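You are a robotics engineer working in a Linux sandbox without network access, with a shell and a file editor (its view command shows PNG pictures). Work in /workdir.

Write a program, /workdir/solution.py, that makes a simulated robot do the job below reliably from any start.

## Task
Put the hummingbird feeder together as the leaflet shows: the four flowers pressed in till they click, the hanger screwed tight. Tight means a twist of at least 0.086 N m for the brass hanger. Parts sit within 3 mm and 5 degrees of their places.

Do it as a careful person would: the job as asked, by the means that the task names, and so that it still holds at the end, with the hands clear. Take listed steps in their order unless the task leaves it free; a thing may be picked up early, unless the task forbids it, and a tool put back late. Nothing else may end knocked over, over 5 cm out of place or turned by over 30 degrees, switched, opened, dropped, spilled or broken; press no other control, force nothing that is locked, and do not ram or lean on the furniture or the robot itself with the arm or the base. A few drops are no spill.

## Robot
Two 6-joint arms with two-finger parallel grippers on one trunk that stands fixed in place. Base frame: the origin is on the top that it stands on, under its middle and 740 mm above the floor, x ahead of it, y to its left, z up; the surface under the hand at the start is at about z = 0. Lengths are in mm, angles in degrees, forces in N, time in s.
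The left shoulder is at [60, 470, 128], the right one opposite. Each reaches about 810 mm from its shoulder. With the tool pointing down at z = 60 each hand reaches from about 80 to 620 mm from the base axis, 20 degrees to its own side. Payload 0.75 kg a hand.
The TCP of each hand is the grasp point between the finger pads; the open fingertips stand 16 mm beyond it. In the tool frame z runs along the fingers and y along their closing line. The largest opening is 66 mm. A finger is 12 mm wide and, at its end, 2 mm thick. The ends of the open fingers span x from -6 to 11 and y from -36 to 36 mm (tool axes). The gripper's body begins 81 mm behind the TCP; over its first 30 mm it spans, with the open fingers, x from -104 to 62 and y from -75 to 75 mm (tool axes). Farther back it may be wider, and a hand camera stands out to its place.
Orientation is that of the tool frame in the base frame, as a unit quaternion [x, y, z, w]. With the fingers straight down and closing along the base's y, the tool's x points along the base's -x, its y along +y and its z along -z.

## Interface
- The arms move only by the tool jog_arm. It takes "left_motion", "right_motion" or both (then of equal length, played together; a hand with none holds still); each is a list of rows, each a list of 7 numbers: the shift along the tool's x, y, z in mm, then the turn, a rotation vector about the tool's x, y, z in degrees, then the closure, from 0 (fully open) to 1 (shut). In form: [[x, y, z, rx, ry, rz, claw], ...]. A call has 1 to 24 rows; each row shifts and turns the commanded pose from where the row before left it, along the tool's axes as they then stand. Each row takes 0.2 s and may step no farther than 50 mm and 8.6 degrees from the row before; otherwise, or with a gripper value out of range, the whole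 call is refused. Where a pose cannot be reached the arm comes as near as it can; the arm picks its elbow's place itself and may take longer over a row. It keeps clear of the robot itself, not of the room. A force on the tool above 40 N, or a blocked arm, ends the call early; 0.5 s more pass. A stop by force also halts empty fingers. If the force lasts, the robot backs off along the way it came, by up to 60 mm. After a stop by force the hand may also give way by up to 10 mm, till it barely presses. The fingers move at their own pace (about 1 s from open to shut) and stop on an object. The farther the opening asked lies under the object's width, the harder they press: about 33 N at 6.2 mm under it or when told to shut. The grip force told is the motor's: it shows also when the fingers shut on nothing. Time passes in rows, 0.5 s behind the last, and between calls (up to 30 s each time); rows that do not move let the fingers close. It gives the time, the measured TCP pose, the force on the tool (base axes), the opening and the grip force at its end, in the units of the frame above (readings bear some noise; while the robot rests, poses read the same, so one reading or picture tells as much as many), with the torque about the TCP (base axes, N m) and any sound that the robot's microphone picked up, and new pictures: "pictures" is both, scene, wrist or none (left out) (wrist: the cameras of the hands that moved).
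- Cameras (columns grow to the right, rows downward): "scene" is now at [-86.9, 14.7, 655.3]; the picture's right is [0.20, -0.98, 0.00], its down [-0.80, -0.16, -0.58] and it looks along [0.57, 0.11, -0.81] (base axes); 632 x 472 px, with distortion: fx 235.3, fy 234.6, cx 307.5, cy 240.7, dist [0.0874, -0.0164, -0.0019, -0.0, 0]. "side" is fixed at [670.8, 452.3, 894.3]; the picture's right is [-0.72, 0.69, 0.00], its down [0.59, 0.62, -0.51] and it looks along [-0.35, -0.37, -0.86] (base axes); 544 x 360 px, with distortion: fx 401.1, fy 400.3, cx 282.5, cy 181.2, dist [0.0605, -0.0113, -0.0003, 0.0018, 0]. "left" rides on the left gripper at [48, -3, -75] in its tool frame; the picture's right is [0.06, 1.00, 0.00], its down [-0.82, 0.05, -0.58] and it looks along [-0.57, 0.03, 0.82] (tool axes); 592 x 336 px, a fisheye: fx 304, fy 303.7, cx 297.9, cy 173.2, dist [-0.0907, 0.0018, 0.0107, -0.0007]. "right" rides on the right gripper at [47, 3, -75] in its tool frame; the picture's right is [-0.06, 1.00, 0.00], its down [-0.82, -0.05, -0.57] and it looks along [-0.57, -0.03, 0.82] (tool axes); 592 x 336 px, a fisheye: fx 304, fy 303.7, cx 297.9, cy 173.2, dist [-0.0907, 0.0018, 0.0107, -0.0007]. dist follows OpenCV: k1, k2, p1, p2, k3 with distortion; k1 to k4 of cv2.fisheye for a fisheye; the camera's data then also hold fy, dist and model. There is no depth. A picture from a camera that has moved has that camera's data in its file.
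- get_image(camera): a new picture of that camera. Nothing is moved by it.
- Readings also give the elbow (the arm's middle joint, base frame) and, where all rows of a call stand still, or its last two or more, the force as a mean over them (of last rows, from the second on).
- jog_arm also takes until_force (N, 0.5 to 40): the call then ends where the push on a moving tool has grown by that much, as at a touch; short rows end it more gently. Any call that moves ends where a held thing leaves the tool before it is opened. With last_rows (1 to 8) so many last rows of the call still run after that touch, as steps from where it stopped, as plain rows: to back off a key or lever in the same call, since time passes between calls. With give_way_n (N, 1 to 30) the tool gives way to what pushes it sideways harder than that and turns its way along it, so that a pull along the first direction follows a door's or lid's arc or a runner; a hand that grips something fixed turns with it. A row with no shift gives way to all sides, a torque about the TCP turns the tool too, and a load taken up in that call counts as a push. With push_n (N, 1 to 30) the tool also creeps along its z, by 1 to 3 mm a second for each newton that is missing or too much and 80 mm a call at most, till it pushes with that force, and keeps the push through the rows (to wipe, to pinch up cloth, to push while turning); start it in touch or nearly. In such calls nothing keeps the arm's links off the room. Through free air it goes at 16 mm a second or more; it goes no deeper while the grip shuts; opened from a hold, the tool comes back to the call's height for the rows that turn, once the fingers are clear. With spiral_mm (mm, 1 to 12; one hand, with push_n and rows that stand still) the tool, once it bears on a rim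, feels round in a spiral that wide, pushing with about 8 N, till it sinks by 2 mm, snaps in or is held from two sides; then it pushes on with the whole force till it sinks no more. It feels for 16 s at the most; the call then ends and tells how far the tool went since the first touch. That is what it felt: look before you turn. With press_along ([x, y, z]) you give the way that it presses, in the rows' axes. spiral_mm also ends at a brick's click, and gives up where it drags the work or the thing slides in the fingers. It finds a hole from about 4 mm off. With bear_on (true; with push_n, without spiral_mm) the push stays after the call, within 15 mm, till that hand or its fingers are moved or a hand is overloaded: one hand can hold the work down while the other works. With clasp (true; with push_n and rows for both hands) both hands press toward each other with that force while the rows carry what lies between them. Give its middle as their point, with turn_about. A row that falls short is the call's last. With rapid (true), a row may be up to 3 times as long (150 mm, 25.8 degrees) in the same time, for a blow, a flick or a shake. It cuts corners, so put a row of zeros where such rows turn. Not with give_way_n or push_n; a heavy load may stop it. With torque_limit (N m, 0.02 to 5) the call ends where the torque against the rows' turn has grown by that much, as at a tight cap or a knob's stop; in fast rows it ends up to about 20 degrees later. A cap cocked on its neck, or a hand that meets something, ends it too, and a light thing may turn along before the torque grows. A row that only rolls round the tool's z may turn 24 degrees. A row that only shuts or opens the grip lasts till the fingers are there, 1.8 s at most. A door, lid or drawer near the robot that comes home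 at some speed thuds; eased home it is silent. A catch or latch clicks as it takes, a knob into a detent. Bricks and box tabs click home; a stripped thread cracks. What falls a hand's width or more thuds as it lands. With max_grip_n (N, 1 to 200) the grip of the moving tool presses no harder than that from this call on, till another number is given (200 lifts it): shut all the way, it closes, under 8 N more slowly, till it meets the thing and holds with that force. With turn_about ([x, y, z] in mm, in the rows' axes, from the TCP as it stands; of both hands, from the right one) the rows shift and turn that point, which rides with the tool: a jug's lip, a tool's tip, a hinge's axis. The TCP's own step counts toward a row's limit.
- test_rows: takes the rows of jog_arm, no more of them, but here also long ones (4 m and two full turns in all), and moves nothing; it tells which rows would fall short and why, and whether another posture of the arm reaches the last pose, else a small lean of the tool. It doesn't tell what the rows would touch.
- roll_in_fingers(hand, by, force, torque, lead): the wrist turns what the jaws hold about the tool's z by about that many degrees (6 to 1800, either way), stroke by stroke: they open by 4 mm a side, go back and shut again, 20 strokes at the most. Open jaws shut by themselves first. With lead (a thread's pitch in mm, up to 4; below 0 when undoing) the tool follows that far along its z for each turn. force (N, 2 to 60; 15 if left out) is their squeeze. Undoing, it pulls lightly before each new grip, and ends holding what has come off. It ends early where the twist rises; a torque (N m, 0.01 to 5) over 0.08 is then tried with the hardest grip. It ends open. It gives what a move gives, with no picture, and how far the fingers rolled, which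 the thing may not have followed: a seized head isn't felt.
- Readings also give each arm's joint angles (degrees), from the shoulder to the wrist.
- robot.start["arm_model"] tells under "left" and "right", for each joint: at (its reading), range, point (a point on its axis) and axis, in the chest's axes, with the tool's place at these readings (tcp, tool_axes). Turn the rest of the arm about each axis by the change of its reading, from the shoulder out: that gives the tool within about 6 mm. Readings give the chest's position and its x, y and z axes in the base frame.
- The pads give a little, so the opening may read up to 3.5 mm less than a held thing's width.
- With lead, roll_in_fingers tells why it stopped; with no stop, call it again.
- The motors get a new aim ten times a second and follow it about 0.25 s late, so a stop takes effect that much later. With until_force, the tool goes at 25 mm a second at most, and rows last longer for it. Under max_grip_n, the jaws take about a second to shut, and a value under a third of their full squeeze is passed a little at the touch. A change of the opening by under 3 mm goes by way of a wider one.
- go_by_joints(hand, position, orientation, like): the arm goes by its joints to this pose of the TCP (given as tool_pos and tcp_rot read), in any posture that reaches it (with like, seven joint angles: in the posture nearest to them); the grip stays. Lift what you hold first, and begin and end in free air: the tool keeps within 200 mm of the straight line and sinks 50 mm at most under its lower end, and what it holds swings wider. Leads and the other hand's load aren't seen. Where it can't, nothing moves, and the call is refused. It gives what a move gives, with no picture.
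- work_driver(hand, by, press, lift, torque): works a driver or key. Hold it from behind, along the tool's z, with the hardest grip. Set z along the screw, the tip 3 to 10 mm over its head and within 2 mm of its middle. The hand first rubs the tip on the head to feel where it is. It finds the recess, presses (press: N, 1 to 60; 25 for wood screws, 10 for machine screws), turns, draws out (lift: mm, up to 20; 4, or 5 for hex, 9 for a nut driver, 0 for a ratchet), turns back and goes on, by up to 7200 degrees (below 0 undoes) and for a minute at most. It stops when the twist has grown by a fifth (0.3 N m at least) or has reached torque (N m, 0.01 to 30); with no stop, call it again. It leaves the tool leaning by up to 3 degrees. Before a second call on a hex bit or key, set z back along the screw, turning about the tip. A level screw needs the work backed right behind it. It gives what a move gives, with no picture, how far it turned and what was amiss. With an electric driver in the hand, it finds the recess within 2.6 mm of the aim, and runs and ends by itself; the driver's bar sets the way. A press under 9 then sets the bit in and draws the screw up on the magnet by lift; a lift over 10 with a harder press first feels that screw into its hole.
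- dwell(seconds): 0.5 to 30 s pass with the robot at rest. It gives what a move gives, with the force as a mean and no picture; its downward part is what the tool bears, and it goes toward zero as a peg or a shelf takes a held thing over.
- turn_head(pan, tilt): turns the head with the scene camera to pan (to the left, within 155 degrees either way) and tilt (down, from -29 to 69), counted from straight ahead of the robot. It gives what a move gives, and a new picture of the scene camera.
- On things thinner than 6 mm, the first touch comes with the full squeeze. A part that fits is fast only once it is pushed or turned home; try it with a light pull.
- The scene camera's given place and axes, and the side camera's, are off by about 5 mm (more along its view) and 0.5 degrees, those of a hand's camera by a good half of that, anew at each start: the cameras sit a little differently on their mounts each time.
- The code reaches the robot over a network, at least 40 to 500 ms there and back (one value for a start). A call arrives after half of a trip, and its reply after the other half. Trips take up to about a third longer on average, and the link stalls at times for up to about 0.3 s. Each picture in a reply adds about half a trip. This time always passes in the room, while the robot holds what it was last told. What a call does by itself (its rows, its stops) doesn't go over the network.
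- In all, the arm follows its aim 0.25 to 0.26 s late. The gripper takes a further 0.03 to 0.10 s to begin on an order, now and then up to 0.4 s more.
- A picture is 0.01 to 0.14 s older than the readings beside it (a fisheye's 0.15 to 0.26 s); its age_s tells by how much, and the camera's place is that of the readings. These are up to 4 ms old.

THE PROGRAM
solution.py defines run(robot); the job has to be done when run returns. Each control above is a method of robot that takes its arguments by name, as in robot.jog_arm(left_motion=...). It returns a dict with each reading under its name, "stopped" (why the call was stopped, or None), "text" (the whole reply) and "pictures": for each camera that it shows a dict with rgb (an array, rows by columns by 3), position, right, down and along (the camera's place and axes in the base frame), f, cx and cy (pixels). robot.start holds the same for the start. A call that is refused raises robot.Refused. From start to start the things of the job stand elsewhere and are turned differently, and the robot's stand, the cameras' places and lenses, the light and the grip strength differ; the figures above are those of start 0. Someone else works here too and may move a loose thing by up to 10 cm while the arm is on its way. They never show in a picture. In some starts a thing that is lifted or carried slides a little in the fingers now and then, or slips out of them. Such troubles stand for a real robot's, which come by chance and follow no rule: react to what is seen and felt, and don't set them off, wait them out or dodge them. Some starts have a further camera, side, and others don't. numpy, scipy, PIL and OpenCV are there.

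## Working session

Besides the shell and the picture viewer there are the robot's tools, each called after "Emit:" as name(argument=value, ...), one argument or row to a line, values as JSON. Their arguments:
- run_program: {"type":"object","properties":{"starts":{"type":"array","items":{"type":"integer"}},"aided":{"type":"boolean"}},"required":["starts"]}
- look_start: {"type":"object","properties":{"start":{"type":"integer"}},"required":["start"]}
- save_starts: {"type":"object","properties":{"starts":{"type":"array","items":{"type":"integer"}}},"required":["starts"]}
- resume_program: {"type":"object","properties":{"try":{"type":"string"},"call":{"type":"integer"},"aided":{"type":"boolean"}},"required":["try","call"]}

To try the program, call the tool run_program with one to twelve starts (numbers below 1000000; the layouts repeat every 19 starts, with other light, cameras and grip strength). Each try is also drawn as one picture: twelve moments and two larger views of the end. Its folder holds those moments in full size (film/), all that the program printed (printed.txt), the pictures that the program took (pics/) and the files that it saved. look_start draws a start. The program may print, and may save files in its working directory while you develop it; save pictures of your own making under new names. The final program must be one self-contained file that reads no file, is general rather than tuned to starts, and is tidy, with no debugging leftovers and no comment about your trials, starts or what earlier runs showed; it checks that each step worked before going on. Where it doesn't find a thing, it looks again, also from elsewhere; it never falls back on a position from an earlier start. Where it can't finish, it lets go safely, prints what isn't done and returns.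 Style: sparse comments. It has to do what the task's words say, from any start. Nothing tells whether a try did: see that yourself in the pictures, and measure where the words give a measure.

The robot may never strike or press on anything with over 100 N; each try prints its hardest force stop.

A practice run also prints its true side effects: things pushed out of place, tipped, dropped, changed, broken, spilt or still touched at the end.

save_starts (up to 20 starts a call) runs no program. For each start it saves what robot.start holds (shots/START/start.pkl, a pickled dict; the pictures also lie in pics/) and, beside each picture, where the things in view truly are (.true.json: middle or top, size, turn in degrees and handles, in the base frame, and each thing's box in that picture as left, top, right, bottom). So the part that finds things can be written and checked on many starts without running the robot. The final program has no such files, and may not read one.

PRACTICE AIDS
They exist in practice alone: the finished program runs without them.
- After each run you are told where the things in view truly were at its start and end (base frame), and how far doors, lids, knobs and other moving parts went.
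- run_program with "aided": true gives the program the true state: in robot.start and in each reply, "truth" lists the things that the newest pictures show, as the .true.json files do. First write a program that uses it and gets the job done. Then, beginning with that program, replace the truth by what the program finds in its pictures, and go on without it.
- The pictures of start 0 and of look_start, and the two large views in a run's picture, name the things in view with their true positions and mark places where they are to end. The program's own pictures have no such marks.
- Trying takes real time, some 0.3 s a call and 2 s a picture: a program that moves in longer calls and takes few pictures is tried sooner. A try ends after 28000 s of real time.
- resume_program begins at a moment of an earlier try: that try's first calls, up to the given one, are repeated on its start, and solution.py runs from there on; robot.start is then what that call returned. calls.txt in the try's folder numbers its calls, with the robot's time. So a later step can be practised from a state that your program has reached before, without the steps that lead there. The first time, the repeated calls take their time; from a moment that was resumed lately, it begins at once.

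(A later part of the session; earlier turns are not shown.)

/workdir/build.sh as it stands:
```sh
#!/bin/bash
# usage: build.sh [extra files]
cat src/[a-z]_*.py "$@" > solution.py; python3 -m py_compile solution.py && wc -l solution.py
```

```bash
cd /workdir && awk '/== start 1$/,/== end 1 /' v/mock_b.txt | grep -v TOUCH | cut -c1-150; cat runs/0{15,16,17,18,19,20,21,22,23,24}_*/printed.txt 2>/dev/null | grep Setback | sed 's/row [0-9]*/row N/' | cut -c1-110 | sort | uniq -c | sort -rn; ls -d runs/0{15,16,17,18,19,20,21,22,23,24}_* 2>/dev/null | wc -l
```

```text
== start 1
   grasp left basin [-0.13  0.06  1.21] lean 0 world 0 q [-54.  29.  77.   3.  71.  -1.]
   put basin tilt 0 low 0.1 [212.27  18.84   0.  ]
   grasp left cover [-0.92 -0.71  0.84] lean 0 world 0 q [ -7.  -7. 138.   3.  46.  -2.]
The cover is in, seen 0.6 mm from its place.
   grasp right flower [-1.5   0.48  0.59] lean 0 world 0 q [ 58.   9. 120.  -1.  52.   4.]
The flower is in, seen 0.1 mm from its place.
   grasp right flower [-0.5   0.13  1.4 ] lean 20 world 20 q [43. 55. 42.  1. 64. -7.]
The flower is in, seen 0.1 mm from its place.
   grasp right flower [0.06 0.49 0.82] lean 1 world 1 q [ 31.  37.  74.  -1.  70. -15.]
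The flower is in, seen 0.2 mm from its place.
   grasp right flower [-0.49  0.2   0.43] lean 5 world 5 q [26. 26. 93. -3. 57. 22.]
The flower is in, seen 0.2 mm from its place.
   grasp left ant guard cup [-0.99 -0.4   0.79] lean 0 world 0 q [-78.   9. 120.   3.  49. -22.]
The ant guard cup is in, seen 0.0 mm from its place.
   grasp right hanger [-0.89  0.81  1.32] lean 0 world 1 q [ 64.  17. 100.  -1.  63. -62.]
   SHOVE basin
Setback: the hanger is not properly gripped
Setback: no clear way for the right arm
The hanger is in, seen 0.3 mm from its place.
The feeder is put together.
== end 1 on 8 turned 1629 clock 678 calls 302 pics 140 real 41 bias err 0.45
     54 Setback: dropped
     26 Setback: the flower is not where it was
     17 Setback: no way to handle the hanger
     14 Setback: the left arm stopped: stopped in row N (left hand): the held thing left the tool; the commanded pose 
     13 Setback: no flower is within reach
     12 Setback: the hanger is not where it was
     12 Setback: the flower does not sit right
      8 Setback: the ant guard cup is not where it was
      8 Setback: no hanger is to be seen
      7 Setback: the left arm stopped: out of reach
      6 Setback: the cover is not where it was
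      6 Setback: no way to handle the flower
      6 Setback: no clear way for the left arm
      5 Setback: the hanger is not to be seen
      5 Setback: the flower has not clicked
      5 Setback: the basin is not where it was
      4 Setback: the right arm stopped: stopped in row N (right hand): the held thing left the tool; the commanded pos
      4 Setback: the hanger has left the fingers
      4 Setback: the hanger does not sit right
      3 Setback: the cover has left the fingers
      3 Setback: no hanger is within reach
      3 Setback: no flower is to be seen
      2 Setback: no clear way for the right arm
      1 Setback: the right arm stopped: out of reach
      1 Setback: the hanger does not go in
      1 Setback: the flower is not properly gripped
      1 Setback: the basin is not to be seen
111
```

```bash
cd /workdir && ./build.sh && cp solution.py old/solution_031.py && rm -rf old/src_030 old/solution_030.py old/src_031 && cp -r src old/src_031 && grep -n -E "truth|open\(['\"]|pickle|import " solution.py
```

```text
1915 solution.py
2:import copy
3:from dataclasses import dataclass, replace
5:import cv2
6:import numpy as np
7:from scipy import ndimage
8:from scipy.spatial import cKDTree
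9:from scipy.spatial.transform import Rotation
```

Emit:
run_program(
  starts=[3105,3106,3107,3108,3109,3110,3111,3112,3113,3114,3115,3116],
)

```text
start 3105: the program ran to its end; ended at 684 s after 452 calls; force stops 0; side effects: none; picture: runs/031_start3105/film.png
truly, at the start (base frame, mm): feeder basin middle [444.0, 166.0, 39.0], turned -71.0 degrees; feeder cover middle [345.0, 431.0, 14.0], turned -59.0 degrees; ant guard cup middle [204.0, 234.0, 11.0], turned -2.0 degrees; brass hanger middle [411.0, -219.0, 58.0], turned 21.0 degrees; feeder flower middle [389.0, 11.0, 12.0], turned 12.0 degrees; feeder flower middle [128.0, -64.0, 12.0], turned -155.0 degrees; feeder flower middle [373.0, -383.0, 12.0], turned -146.0 degrees; feeder flower middle [530.0, -27.0, 12.0], turned 88.0 degrees; drying board middle [370.0, -180.0, 14.0], turned -90.0 degrees; feeder leaflet middle [704.0, 168.0, 133.0], turned -85.0 degrees
truly, at the end (base frame, mm): feeder basin middle [225.0, -6.0, 39.0], turned -120.0 degrees; feeder cover middle [226.0, -6.0, 34.0], turned -151.0 degrees; ant guard cup middle [226.0, -6.0, 59.0], turned -31.0 degrees; brass hanger middle [225.0, -6.0, 111.0], turned 32.0 degrees; feeder flower middle [249.0, -48.0, 35.0], turned -10.0 degrees; feeder flower middle [203.0, 36.0, 35.0], turned -122.0 degrees; feeder flower middle [268.0, 17.0, 35.0], turned -111.0 degrees; feeder flower middle [184.0, -29.0, 35.0], turned 91.0 degrees; drying board middle [370.0, -180.0, 14.0], turned -90.0 degrees
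The cover is in, seen 1.1 mm from its place.
The flower is in, seen 0.8 mm from its place.
The flower is in, seen 0.6 mm from its place.
The flower is in, seen 1.0 mm from its place.
The flower is in, seen 0.3 mm from its place.
Setback: the ant guard cup is not where it was
The ant guard cup is in, seen 0.2 mm from its place.
The hanger is in, seen 0.3 mm from its place.
The feeder is put together.

start 3106: the program ran to its end; ended at 594 s after 445 calls; force stops 0; side effects: none; picture: runs/031_start3106/film.png
truly, at the start (base frame, mm): feeder basin middle [391.0, 4.0, 39.0], turned 167.0 degrees; feeder cover middle [192.0, 300.0, 14.0], turned 137.0 degrees; ant guard cup middle [224.0, 36.0, 11.0], turned 179.0 degrees; brass hanger middle [490.0, -255.0, 42.0], turned -160.0 degrees; feeder flower middle [362.0, -145.0, 12.0], turned 90.0 degrees; feeder flower middle [214.0, -115.0, 12.0], turned -31.0 degrees; feeder flower middle [150.0, -229.0, 12.0], turned -36.0 degrees; feeder flower middle [480.0, -183.0, 12.0], turned 129.0 degrees; drying board middle [370.0, -280.0, 14.0], turned -90.0 degrees; feeder leaflet middle [702.0, 88.0, 133.0], turned -88.0 degrees
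truly, at the end (base frame, mm): feeder basin middle [380.0, -58.0, 39.0], turned 112.0 degrees; feeder cover middle [381.0, -58.0, 34.0], turned 81.0 degrees; ant guard cup middle [381.0, -58.0, 59.0], turned 73.0 degrees; brass hanger middle [380.0, -58.0, 111.0], turned 161.0 degrees; feeder flower middle [373.0, -105.0, 35.0], turned 37.0 degrees; feeder flower middle [333.0, -50.0, 35.0], turned -74.0 degrees; feeder flower middle [388.0, -10.0, 35.0], turned -46.0 degrees; feeder flower middle [428.0, -65.0, 35.0], turned 173.0 degrees; drying board middle [370.0, -280.0, 14.0], turned -90.0 degrees
The cover is in, seen 0.9 mm from its place.
The flower is in, seen 1.0 mm from its place.
The flower is in, seen 0.4 mm from its place.
The flower is in, seen 0.7 mm from its place.
The flower is in, seen 0.4 mm from its place.
The ant guard cup is in, seen 0.5 mm from its place.
The hanger is in, seen 0.3 mm from its place.
The feeder is put together.

start 3107: the program ran to its end; ended at 749 s after 459 calls; force stops 0; side effects: none; picture: runs/031_start3107/film.png
truly, at the start (base frame, mm): feeder basin middle [364.0, 141.0, 39.0], turned 79.0 degrees; feeder cover middle [356.0, 435.0, 14.0], turned 165.0 degrees; ant guard cup middle [107.0, 106.0, 11.0], turned -176.0 degrees; brass hanger middle [265.0, -272.0, 42.0], turned 140.0 degrees; feeder flower middle [466.0, -219.0, 12.0], turned -164.0 degrees; feeder flower middle [279.0, -37.0, 12.0], turned -86.0 degrees; feeder flower middle [491.0, -27.0, 12.0], turned 52.0 degrees; feeder flower middle [291.0, -66.0, 11.0], turned 11.0 degrees; drying board middle [370.0, -180.0, 14.0], turned -90.0 degrees; feeder leaflet middle [679.0, 297.0, 133.0], turned -88.0 degrees
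truly, at the end (base frame, mm): feeder basin middle [223.0, 4.0, 39.0], turned 29.0 degrees; feeder cover middle [223.0, 4.0, 34.0], turned 59.0 degrees; ant guard cup middle [223.0, 4.0, 59.0], turned 164.0 degrees; brass hanger middle [223.0, 4.0, 111.0], turned -149.0 degrees; feeder flower middle [182.0, 29.0, 35.0], turned -154.0 degrees; feeder flower middle [248.0, 45.0, 35.0], turned -143.0 degrees; feeder flower middle [264.0, -21.0, 35.0], turned 106.0 degrees; feeder flower middle [198.0, -37.0, 35.0], turned 104.0 degrees; drying board middle [370.0, -180.0, 14.0], turned -90.0 degrees; feeder leaflet middle [679.0, 297.0, 133.0], turned -88.0 degrees
The cover is in, seen 0.7 mm from its place.
The flower is in, seen 0.7 mm from its place.
The flower is in, seen 1.0 mm from its place.
The flower is in, seen 0.9 mm from its place.
The flower is in, seen 0.9 mm from its place.
The ant guard cup is in, seen 1.2 mm from its place.
The hanger is in, seen 0.5 mm from its place.
The feeder is put together.

start 3108: the program ran to its end; ended at 641 s after 439 calls; force stops 0; side effects: none; picture: runs/031_start3108/film.png
truly, at the start (base frame, mm): feeder basin middle [433.0, 145.0, 39.0], turned 83.0 degrees; feeder cover middle [390.0, 398.0, 14.0], turned -159.0 degrees; ant guard cup middle [156.0, 196.0, 11.0], turned 71.0 degrees; brass hanger middle [485.0, -234.0, 58.0], turned -126.0 degrees; feeder flower middle [266.0, -10.0, 12.0], turned -16.0 degrees; feeder flower middle [353.0, -30.0, 12.0], turned -146.0 degrees; feeder flower middle [265.0, -308.0, 12.0], turned 59.0 degrees; feeder flower middle [174.0, -168.0, 12.0], turned -87.0 degrees; drying board middle [431.0, -217.0, 14.0], turned -99.0 degrees; feeder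 leaflet middle [705.0, 127.0, 133.0], turned -92.0 degrees
truly, at the end (base frame, mm): feeder basin middle [230.0, -3.0, 39.0], turned 29.0 degrees; feeder cover middle [231.0, -3.0, 34.0], turned 119.0 degrees; ant guard cup middle [231.0, -4.0, 59.0], turned 33.0 degrees; brass hanger middle [230.0, -3.0, 111.0], turned -151.0 degrees; feeder flower middle [254.0, -45.0, 35.0], turned -72.0 degrees; feeder flower middle [207.0, 39.0, 35.0], turned -66.0 degrees; feeder flower middle [273.0, 20.0, 35.0], turned 76.0 degrees; feeder flower middle [189.0, -27.0, 35.0], turned -87.0 degrees; drying board middle [431.0, -217.0, 14.0], turned -99.0 degrees
The cover is in, seen 1.0 mm from its place.
The flower is in, seen 0.9 mm from its place.
The flower is in, seen 0.7 mm from its place.
The flower is in, seen 1.0 mm from its place.
The flower is in, seen 0.3 mm from its place.
The ant guard cup is in, seen 1.1 mm from its place.
The hanger is in, seen 0.4 mm from its place.
The feeder is put together.

start 3109: the program ran to its end; ended at 623 s after 384 calls; force stops 0; side effects: none; picture: runs/031_start3109/film.png
truly, at the start (base frame, mm): feeder basin middle [188.0, 85.0, 39.0], turned -94.0 degrees; feeder cover middle [296.0, 356.0, 14.0], turned 4.0 degrees; ant guard cup middle [158.0, 284.0, 11.0], turned -44.0 degrees; brass hanger middle [189.0, -114.0, 58.0], turned -100.0 degrees; feeder flower middle [305.0, -188.0, 12.0], turned 166.0 degrees; feeder flower middle [423.0, -194.0, 12.0], turned -106.0 degrees; feeder flower middle [356.0, 9.0, 12.0], turned 140.0 degrees; feeder flower middle [137.0, -300.0, 12.0], turned -11.0 degrees; feeder leaflet middle [532.0, 138.0, 133.0], turned -88.0 degrees; drying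 board middle [188.0, -184.0, 14.0], turned -92.0 degrees
truly, at the end (base frame, mm): feeder basin middle [226.0, 31.0, 39.0], turned -120.0 degrees; feeder cover middle [226.0, 31.0, 34.0], turned -29.0 degrees; ant guard cup middle [226.0, 30.0, 59.0], turned -58.0 degrees; brass hanger middle [226.0, 31.0, 111.0], turned -149.0 degrees; feeder flower middle [202.0, -11.0, 35.0], turned 147.0 degrees; feeder flower middle [184.0, 54.0, 35.0], turned -96.0 degrees; feeder flower middle [249.0, 73.0, 35.0], turned 162.0 degrees; feeder flower middle [267.0, 7.0, 35.0], turned -1.0 degrees; drying board middle [188.0, -184.0, 14.0], turned -92.0 degrees; feeder leaflet middle [532.0, 138.0, 133.0], turned -88.0 degrees
The cover is in, seen 0.2 mm from its place.
The flower is in, seen 1.0 mm from its place.
The flower is in, seen 0.8 mm from its place.
The flower is in, seen 0.6 mm from its place.
The flower is in, seen 1.6 mm from its place.
The ant guard cup is in, seen 0.7 mm from its place.
The hanger is in, seen 0.8 mm from its place.
The feeder is put together.

start 3110: the program ran to its end; ended at 602 s after 449 calls; force stops 0; side effects: none; picture: runs/031_start3110/film.png
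truly, at the start (base frame, mm): feeder basin middle [313.0, 139.0, 39.0], turned 23.0 degrees; feeder cover middle [491.0, 415.0, 14.0], turned -10.0 degrees; ant guard cup middle [211.0, 311.0, 11.0], turned 120.0 degrees; brass hanger middle [408.0, -320.0, 42.0], turned 164.0 degrees; feeder flower middle [251.0, -240.0, 12.0], turned -22.0 degrees; feeder flower middle [516.0, -50.0, 12.0], turned -75.0 degrees; feeder flower middle [301.0, -316.0, 11.0], turned 151.0 degrees; feeder flower middle [537.0, 73.0, 12.0], turned -102.0 degrees; drying board middle [370.0, -180.0, 14.0], turned -90.0 degrees; feeder leaflet middle [712.0, 185.0, 133.0], turned -90.0 degrees
truly, at the end (base frame, mm): feeder basin middle [201.0, -9.0, 39.0], turned -15.0 degrees; feeder cover middle [201.0, -10.0, 34.0], turned -107.0 degrees; ant guard cup middle [201.0, -10.0, 59.0], turned 109.0 degrees; brass hanger middle [201.0, -9.0, 111.0], turned -149.0 degrees; feeder flower middle [187.0, -56.0, 35.0], turned 6.0 degrees; feeder flower middle [215.0, 36.0, 35.0], turned -52.0 degrees; feeder flower middle [247.0, -24.0, 35.0], turned 9.0 degrees; feeder flower middle [155.0, 4.0, 35.0], turned 30.0 degrees; drying board middle [370.0, -180.0, 14.0], turned -90.0 degrees
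Setback: the cover is not where it was
The cover is in, seen 1.0 mm from its place.
The flower is in, seen 1.0 mm from its place.
The flower is in, seen 1.0 mm from its place.
The flower is in, seen 2.2 mm from its place.
The flower is in, seen 1.1 mm from its place.
The ant guard cup is in, seen 0.5 mm from its place.
The hanger is in, seen 1.6 mm from its place.
The feeder is put together.

start 3111: the program ran to its end; ended at 641 s after 408 calls; force stops 0; side effects: none; picture: runs/031_start3111/film.png
truly, at the start (base frame, mm): feeder basin middle [391.0, 139.0, 39.0], turned -47.0 degrees; feeder cover middle [333.0, 458.0, 14.0], turned 11.0 degrees; ant guard cup middle [107.0, 206.0, 11.0], turned 146.0 degrees; brass hanger middle [277.0, -41.0, 42.0], turned 111.0 degrees; feeder flower middle [522.0, -113.0, 12.0], turned 160.0 degrees; feeder flower middle [480.0, -291.0, 12.0], turned -19.0 degrees; feeder flower middle [552.0, -35.0, 12.0], turned -150.0 degrees; feeder flower middle [536.0, -268.0, 12.0], turned 14.0 degrees; drying board middle [370.0, -180.0, 14.0], turned -90.0 degrees
truly, at the end (base frame, mm): feeder basin middle [197.0, 82.0, 39.0], turned -90.0 degrees; feeder cover middle [196.0, 82.0, 34.0], turned -91.0 degrees; ant guard cup middle [196.0, 82.0, 59.0], turned 171.0 degrees; brass hanger middle [197.0, 82.0, 111.0], turned 63.0 degrees; feeder flower middle [148.0, 82.0, 35.0], turned 148.0 degrees; feeder flower middle [244.0, 81.0, 35.0], turned -24.0 degrees; feeder flower middle [196.0, 34.0, 35.0], turned -154.0 degrees; feeder flower middle [197.0, 130.0, 35.0], turned 63.0 degrees; drying board middle [370.0, -180.0, 14.0], turned -90.0 degrees
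The cover is in, seen 0.6 mm from its place.
The flower is in, seen 0.5 mm from its place.
The flower is in, seen 0.3 mm from its place.
The flower is in, seen 1.1 mm from its place.
The flower is in, seen 1.1 mm from its place.
The ant guard cup is in, seen 0.8 mm from its place.
The hanger is in, seen 0.7 mm from its place.
The feeder is put together.

start 3112: the program ran to its end; ended at 689 s after 456 calls; force stops 0; side effects: none; picture: runs/031_start3112/film.png
truly, at the start (base frame, mm): feeder basin middle [422.0, 172.0, 39.0], turned 172.0 degrees; feeder cover middle [256.0, 422.0, 14.0], turned 160.0 degrees; ant guard cup middle [160.0, 174.0, 11.0], turned -150.0 degrees; brass hanger middle [235.0, -156.0, 42.0], turned -8.0 degrees; feeder flower middle [555.0, -47.0, 11.0], turned 31.0 degrees; feeder flower middle [305.0, -54.0, 12.0], turned 5.0 degrees; feeder flower middle [442.0, -315.0, 12.0], turned 79.0 degrees; feeder flower middle [211.0, -212.0, 12.0], turned 140.0 degrees; drying board middle [466.0, -121.0, 14.0], turned -85.0 degrees; feeder leaflet middle [672.0, 231.0, 133.0], turned -91.0 degrees
truly, at the end (base frame, mm): feeder basin middle [240.0, 3.0, 39.0], turned 119.0 degrees; feeder cover middle [241.0, 3.0, 34.0], turned 90.0 degrees; ant guard cup middle [241.0, 3.0, 59.0], turned -122.0 degrees; brass hanger middle [240.0, 3.0, 111.0], turned 30.0 degrees; feeder flower middle [241.0, 51.0, 35.0], turned -53.0 degrees; feeder flower middle [241.0, -45.0, 35.0], turned -71.0 degrees; feeder flower middle [193.0, 3.0, 35.0], turned 107.0 degrees; feeder flower middle [289.0, 3.0, 35.0], turned 101.0 degrees; drying board middle [465.0, -120.0, 14.0], turned -85.0 degrees
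The cover is in, seen 1.0 mm from its place.
The flower is in, seen 0.9 mm from its place.
The flower is in, seen 0.6 mm from its place.
The flower is in, seen 0.9 mm from its place.
The flower is in, seen 0.8 mm from its place.
The ant guard cup is in, seen 0.7 mm from its place.
The hanger is in, seen 0.9 mm from its place.
The feeder is put together.

start 3113: the program ran to its end; ended at 625 s after 434 calls; force stops 0; side effects: none; picture: runs/031_start3113/film.png
truly, at the start (base frame, mm): feeder basin middle [270.0, 27.0, 39.0], turned -166.0 degrees; feeder cover middle [366.0, 266.0, 14.0], turned 25.0 degrees; ant guard cup middle [195.0, 350.0, 11.0], turned -38.0 degrees; brass hanger middle [204.0, -259.0, 7.0], turned 124.0 degrees; feeder flower middle [521.0, -314.0, 12.0], turned -24.0 degrees; feeder flower middle [114.0, -92.0, 12.0], turned -85.0 degrees; feeder flower middle [504.0, -111.0, 12.0], turned -17.0 degrees; feeder flower middle [383.0, -393.0, 12.0], turned -28.0 degrees; drying board middle [320.0, -230.0, 14.0], turned -90.0 degrees; feeder leaflet middle [666.0, 159.0, 133.0], turned -91.0 degrees
truly, at the end (base frame, mm): feeder basin middle [243.0, -26.0, 39.0], turned 157.0 degrees; feeder cover middle [243.0, -27.0, 34.0], turned -23.0 degrees; ant guard cup middle [243.0, -27.0, 59.0], turned -63.0 degrees; brass hanger middle [243.0, -26.0, 111.0], turned -155.0 degrees; feeder flower middle [287.0, -46.0, 35.0], turned -30.0 degrees; feeder flower middle [224.0, -71.0, 35.0], turned -74.0 degrees; feeder flower middle [262.0, 17.0, 35.0], turned -2.0 degrees; feeder flower middle [199.0, -8.0, 35.0], turned -17.0 degrees; drying board middle [320.0, -230.0, 14.0], turned -90.0 degrees
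The cover is in, seen 0.8 mm from its place.
The flower is in, seen 0.9 mm from its place.
The flower is in, seen 1.0 mm from its place.
The flower is in, seen 0.6 mm from its place.
The flower is in, seen 0.8 mm from its place.
The ant guard cup is in, seen 0.7 mm from its place.
The hanger is in, seen 0.4 mm from its place.
The feeder is put together.

start 3114: the program ran to its end; ended at 606 s after 420 calls; force stops 0; side effects: none; picture: runs/031_start3114/film.png
truly, at the start (base frame, mm): feeder basin middle [362.0, 161.0, 39.0], turned -167.0 degrees; feeder cover middle [296.0, 410.0, 14.0], turned -29.0 degrees; ant guard cup middle [108.0, 98.0, 11.0], turned -137.0 degrees; brass hanger middle [222.0, -244.0, 42.0], turned -62.0 degrees; feeder flower middle [429.0, -167.0, 12.0], turned 6.0 degrees; feeder flower middle [487.0, -356.0, 12.0], turned 152.0 degrees; feeder flower middle [297.0, -4.0, 12.0], turned 53.0 degrees; feeder flower middle [129.0, -28.0, 12.0], turned -161.0 degrees; drying board middle [320.0, -230.0, 14.0], turned -90.0 degrees; feeder leaflet middle [643.0, 196.0, 133.0], turned -86.0 degrees
truly, at the end (base frame, mm): feeder basin middle [253.0, -17.0, 39.0], turned 153.0 degrees; feeder cover middle [254.0, -17.0, 34.0], turned -117.0 degrees; ant guard cup middle [254.0, -17.0, 59.0], turned -162.0 degrees; brass hanger middle [253.0, -17.0, 111.0], turned -159.0 degrees; feeder flower middle [211.0, 5.0, 35.0], turned 3.0 degrees; feeder flower middle [296.0, -39.0, 35.0], turned 137.0 degrees; feeder flower middle [232.0, -60.0, 35.0], turned 51.0 degrees; feeder flower middle [276.0, 26.0, 35.0], turned 136.0 degrees; drying board middle [320.0, -230.0, 14.0], turned -90.0 degrees
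The cover is in, seen 0.7 mm from its place.
The flower is in, seen 1.0 mm from its place.
The flower is in, seen 0.7 mm from its place.
The flower is in, seen 0.7 mm from its place.
The flower is in, seen 0.9 mm from its place.
The ant guard cup is in, seen 0.6 mm from its place.
The hanger is in, seen 0.5 mm from its place.
The feeder is put together.

start 3115: the program ran to its end; ended at 665 s after 440 calls; force stops 0; side effects: none; picture: runs/031_start3115/film.png
truly, at the start (base frame, mm): feeder basin middle [269.0, -67.0, 39.0], turned 87.0 degrees; feeder cover middle [311.0, 308.0, 14.0], turned 20.0 degrees; ant guard cup middle [34.0, 245.0, 11.0], turned 120.0 degrees; brass hanger middle [86.0, -261.0, 42.0], turned -109.0 degrees; feeder flower middle [290.0, -525.0, 12.0], turned 124.0 degrees; feeder flower middle [364.0, -371.0, 12.0], turned -20.0 degrees; feeder flower middle [127.0, -329.0, 12.0], turned 104.0 degrees; feeder flower middle [420.0, -307.0, 12.0], turned -126.0 degrees; drying board middle [220.0, -330.0, 14.0], turned -90.0 degrees; canning jar middle [570.0, 800.0, 59.0], turned -101.0 degrees; feeder leaflet middle [503.0, -45.0, 133.0], turned -84.0 degrees
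truly, at the end (base frame, mm): feeder basin middle [201.0, -47.0, 39.0], turned 87.0 degrees; feeder cover middle [202.0, -48.0, 34.0], turned -33.0 degrees; ant guard cup middle [202.0, -48.0, 59.0], turned 103.0 degrees; brass hanger middle [201.0, -47.0, 111.0], turned -150.0 degrees; feeder flower middle [162.0, -22.0, 35.0], turned 134.0 degrees; feeder flower middle [242.0, -74.0, 35.0], turned 13.0 degrees; feeder flower middle [228.0, -7.0, 35.0], turned -1.0 degrees; feeder flower middle [176.0, -88.0, 35.0], turned 147.0 degrees; drying board middle [220.0, -330.0, 14.0], turned -90.0 degrees
The cover is in, seen 0.9 mm from its place.
The flower is in, seen 0.6 mm from its place.
Setback: the flower is not where it was
The flower is in, seen 0.7 mm from its place.
The flower is in, seen 1.0 mm from its place.
The flower is in, seen 1.1 mm from its place.
Setback: no clear way for the left arm
The ant guard cup is in, seen 0.3 mm from its place.
The hanger is in, seen 0.4 mm from its place.
The feeder is put together.

start 3116: the program ran to its end; ended at 730 s after 433 calls; force stops 0; side effects: none; picture: runs/031_start3116/film.png
truly, at the start (base frame, mm): feeder basin middle [440.0, 10.0, 39.0], turned 91.0 degrees; feeder cover middle [533.0, 336.0, 14.0], turned -132.0 degrees; ant guard cup middle [230.0, 251.0, 11.0], turned 48.0 degrees; brass hanger middle [263.0, -154.0, 42.0], turned -116.0 degrees; feeder flower middle [495.0, -237.0, 12.0], turned -26.0 degrees; feeder flower middle [479.0, -129.0, 12.0], turned 141.0 degrees; feeder flower middle [270.0, 10.0, 12.0], turned -39.0 degrees; feeder flower middle [238.0, -267.0, 12.0], turned 150.0 degrees; drying board middle [370.0, -280.0, 14.0], turned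 -90.0 degrees; feeder leaflet middle [651.0, -5.0, 133.0], turned -90.0 degrees
truly, at the end (base frame, mm): feeder basin middle [227.0, -25.0, 39.0], turned 46.0 degrees; feeder cover middle [227.0, -26.0, 34.0], turned 135.0 degrees; ant guard cup middle [227.0, -26.0, 59.0], turned 8.0 degrees; brass hanger middle [227.0, -25.0, 111.0], turned -149.0 degrees; feeder flower middle [261.0, -60.0, 35.0], turned -114.0 degrees; feeder flower middle [260.0, 8.0, 35.0], turned 0.0 degrees; feeder flower middle [193.0, 8.0, 35.0], turned -82.0 degrees; feeder flower middle [193.0, -60.0, 35.0], turned 163.0 degrees; drying board middle [370.0, -280.0, 14.0], turned -90.0 degrees
The cover is in, seen 0.6 mm from its place.
The flower is in, seen 0.9 mm from its place.
The flower is in, seen 1.1 mm from its place.
The flower is in, seen 0.9 mm from its place.
The flower is in, seen 0.9 mm from its place.
The ant guard cup is in, seen 0.7 mm from its place.
The hanger is in, seen 0.8 mm from its place.
The feeder is put together.
```

View /workdir/runs/031_start3115/film.png

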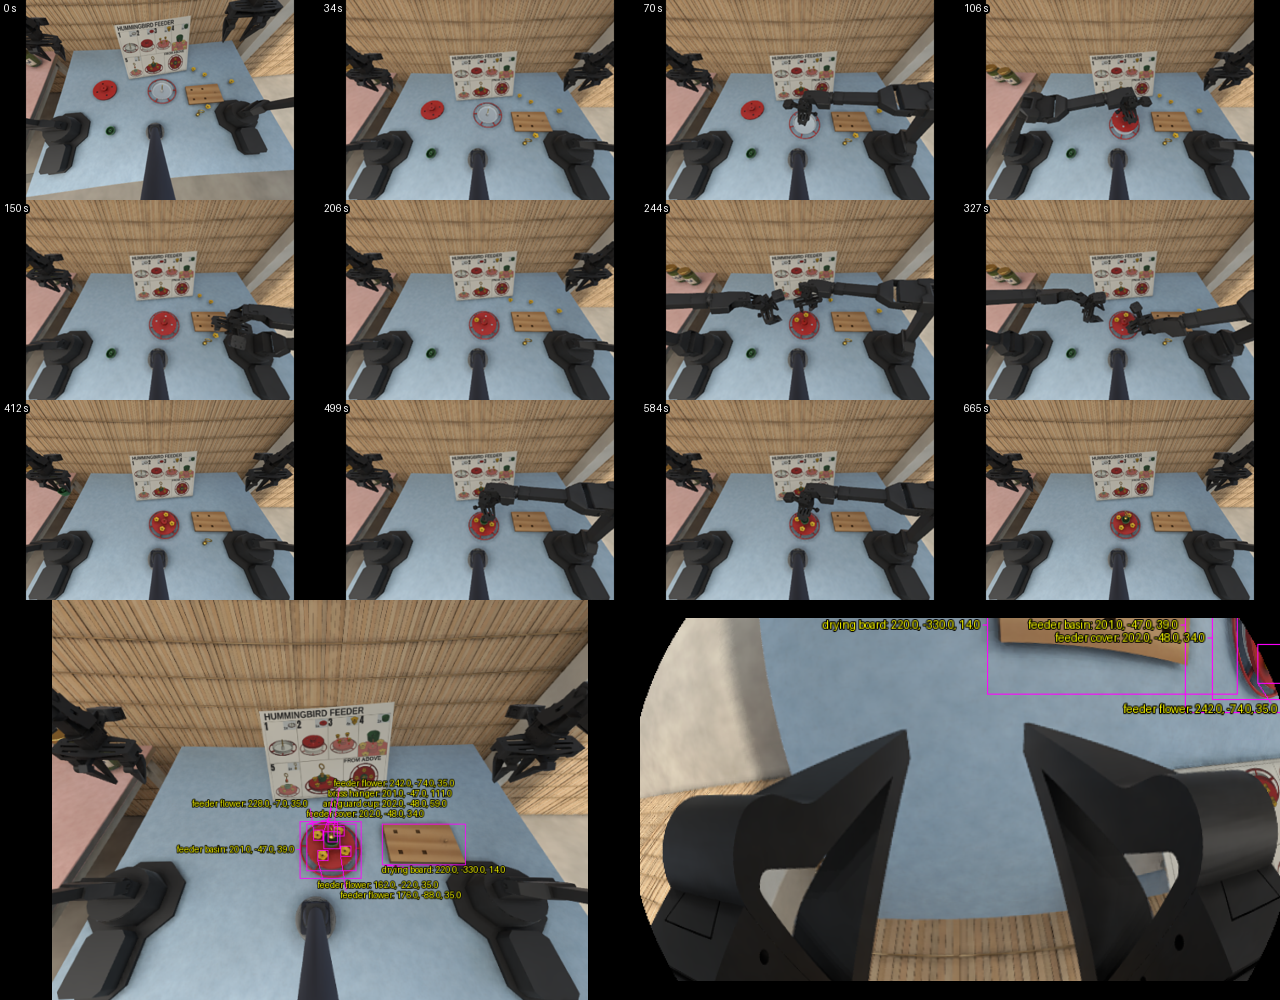

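View /workdir/runs/031_start3112/film.png

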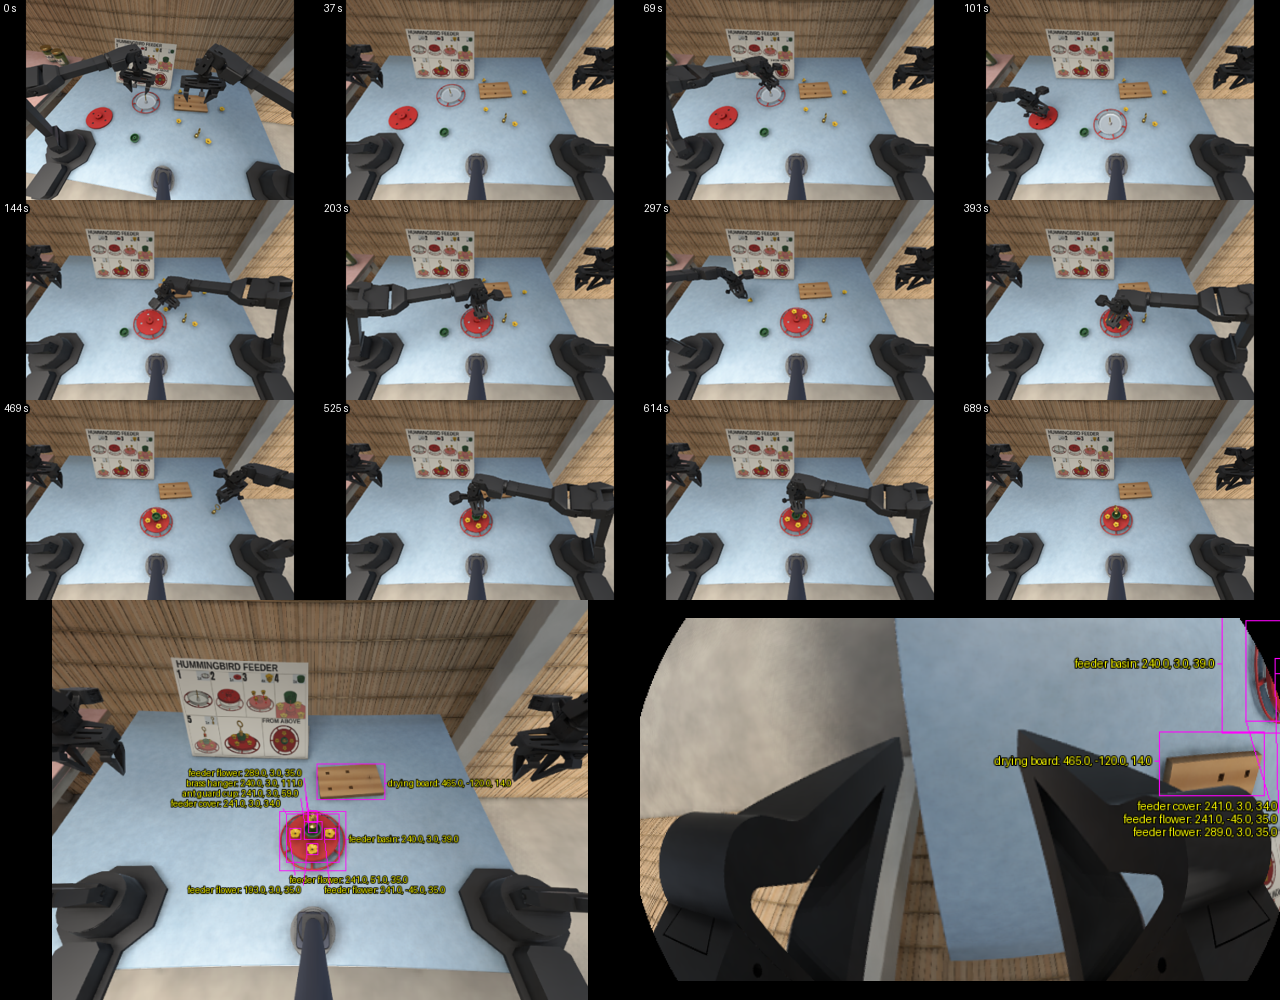

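```bash
cd /workdir; ls runs/031_start3115 runs/031_start3115/pics | head -20; head -5 runs/031_start3115/calls.txt | cut -c1-200; cat runs/031_start3115/printed.txt; cat t40.py
```

```text
runs/031_start3115:
calls.txt
film
film.png
pics
printed.txt
solution.py

runs/031_start3115/pics:
000_left.json
000_left.png
000_right.json
000_right.png
000_scene.json
000_scene.png
000_side.json
000_side.png
006_left.json
006_left.png
007_right.json
1 1.7 s jog_arm
2 2.5 s go_by_joints
3 4.6 s jog_arm
4 5.4 s go_by_joints
5 5.5 s get_image
The cover is in, seen 0.9 mm from its place.
The flower is in, seen 0.6 mm from its place.
Setback: the flower is not where it was
The flower is in, seen 0.7 mm from its place.
The flower is in, seen 1.0 mm from its place.
The flower is in, seen 1.1 mm from its place.
Setback: no clear way for the left arm
The ant guard cup is in, seen 0.3 mm from its place.
The hanger is in, seen 0.4 mm from its place.
The feeder is put together.
import sys,glob,cv2,numpy as np
d=sys.argv[1]; ims=[]
for f in sys.argv[2:]:
    p=glob.glob(d+'/pics/'+f+'*.png')[0]; im=cv2.imread(p); im=cv2.resize(im,(592,int(im.shape[0]*592/im.shape[1])))
    c=np.zeros((442,592,3),np.uint8); c[:im.shape[0]]=im[:442]; cv2.putText(c,p.split('/')[-1],(5,20),0,.6,(0,0,255),2); ims.append(c)
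while len(ims)%3: ims.append(ims[0]*0)
cv2.imwrite('v/s.png',np.vstack([np.hstack(ims[i:i+3]) for i in range(0,len(ims),3)]))
```

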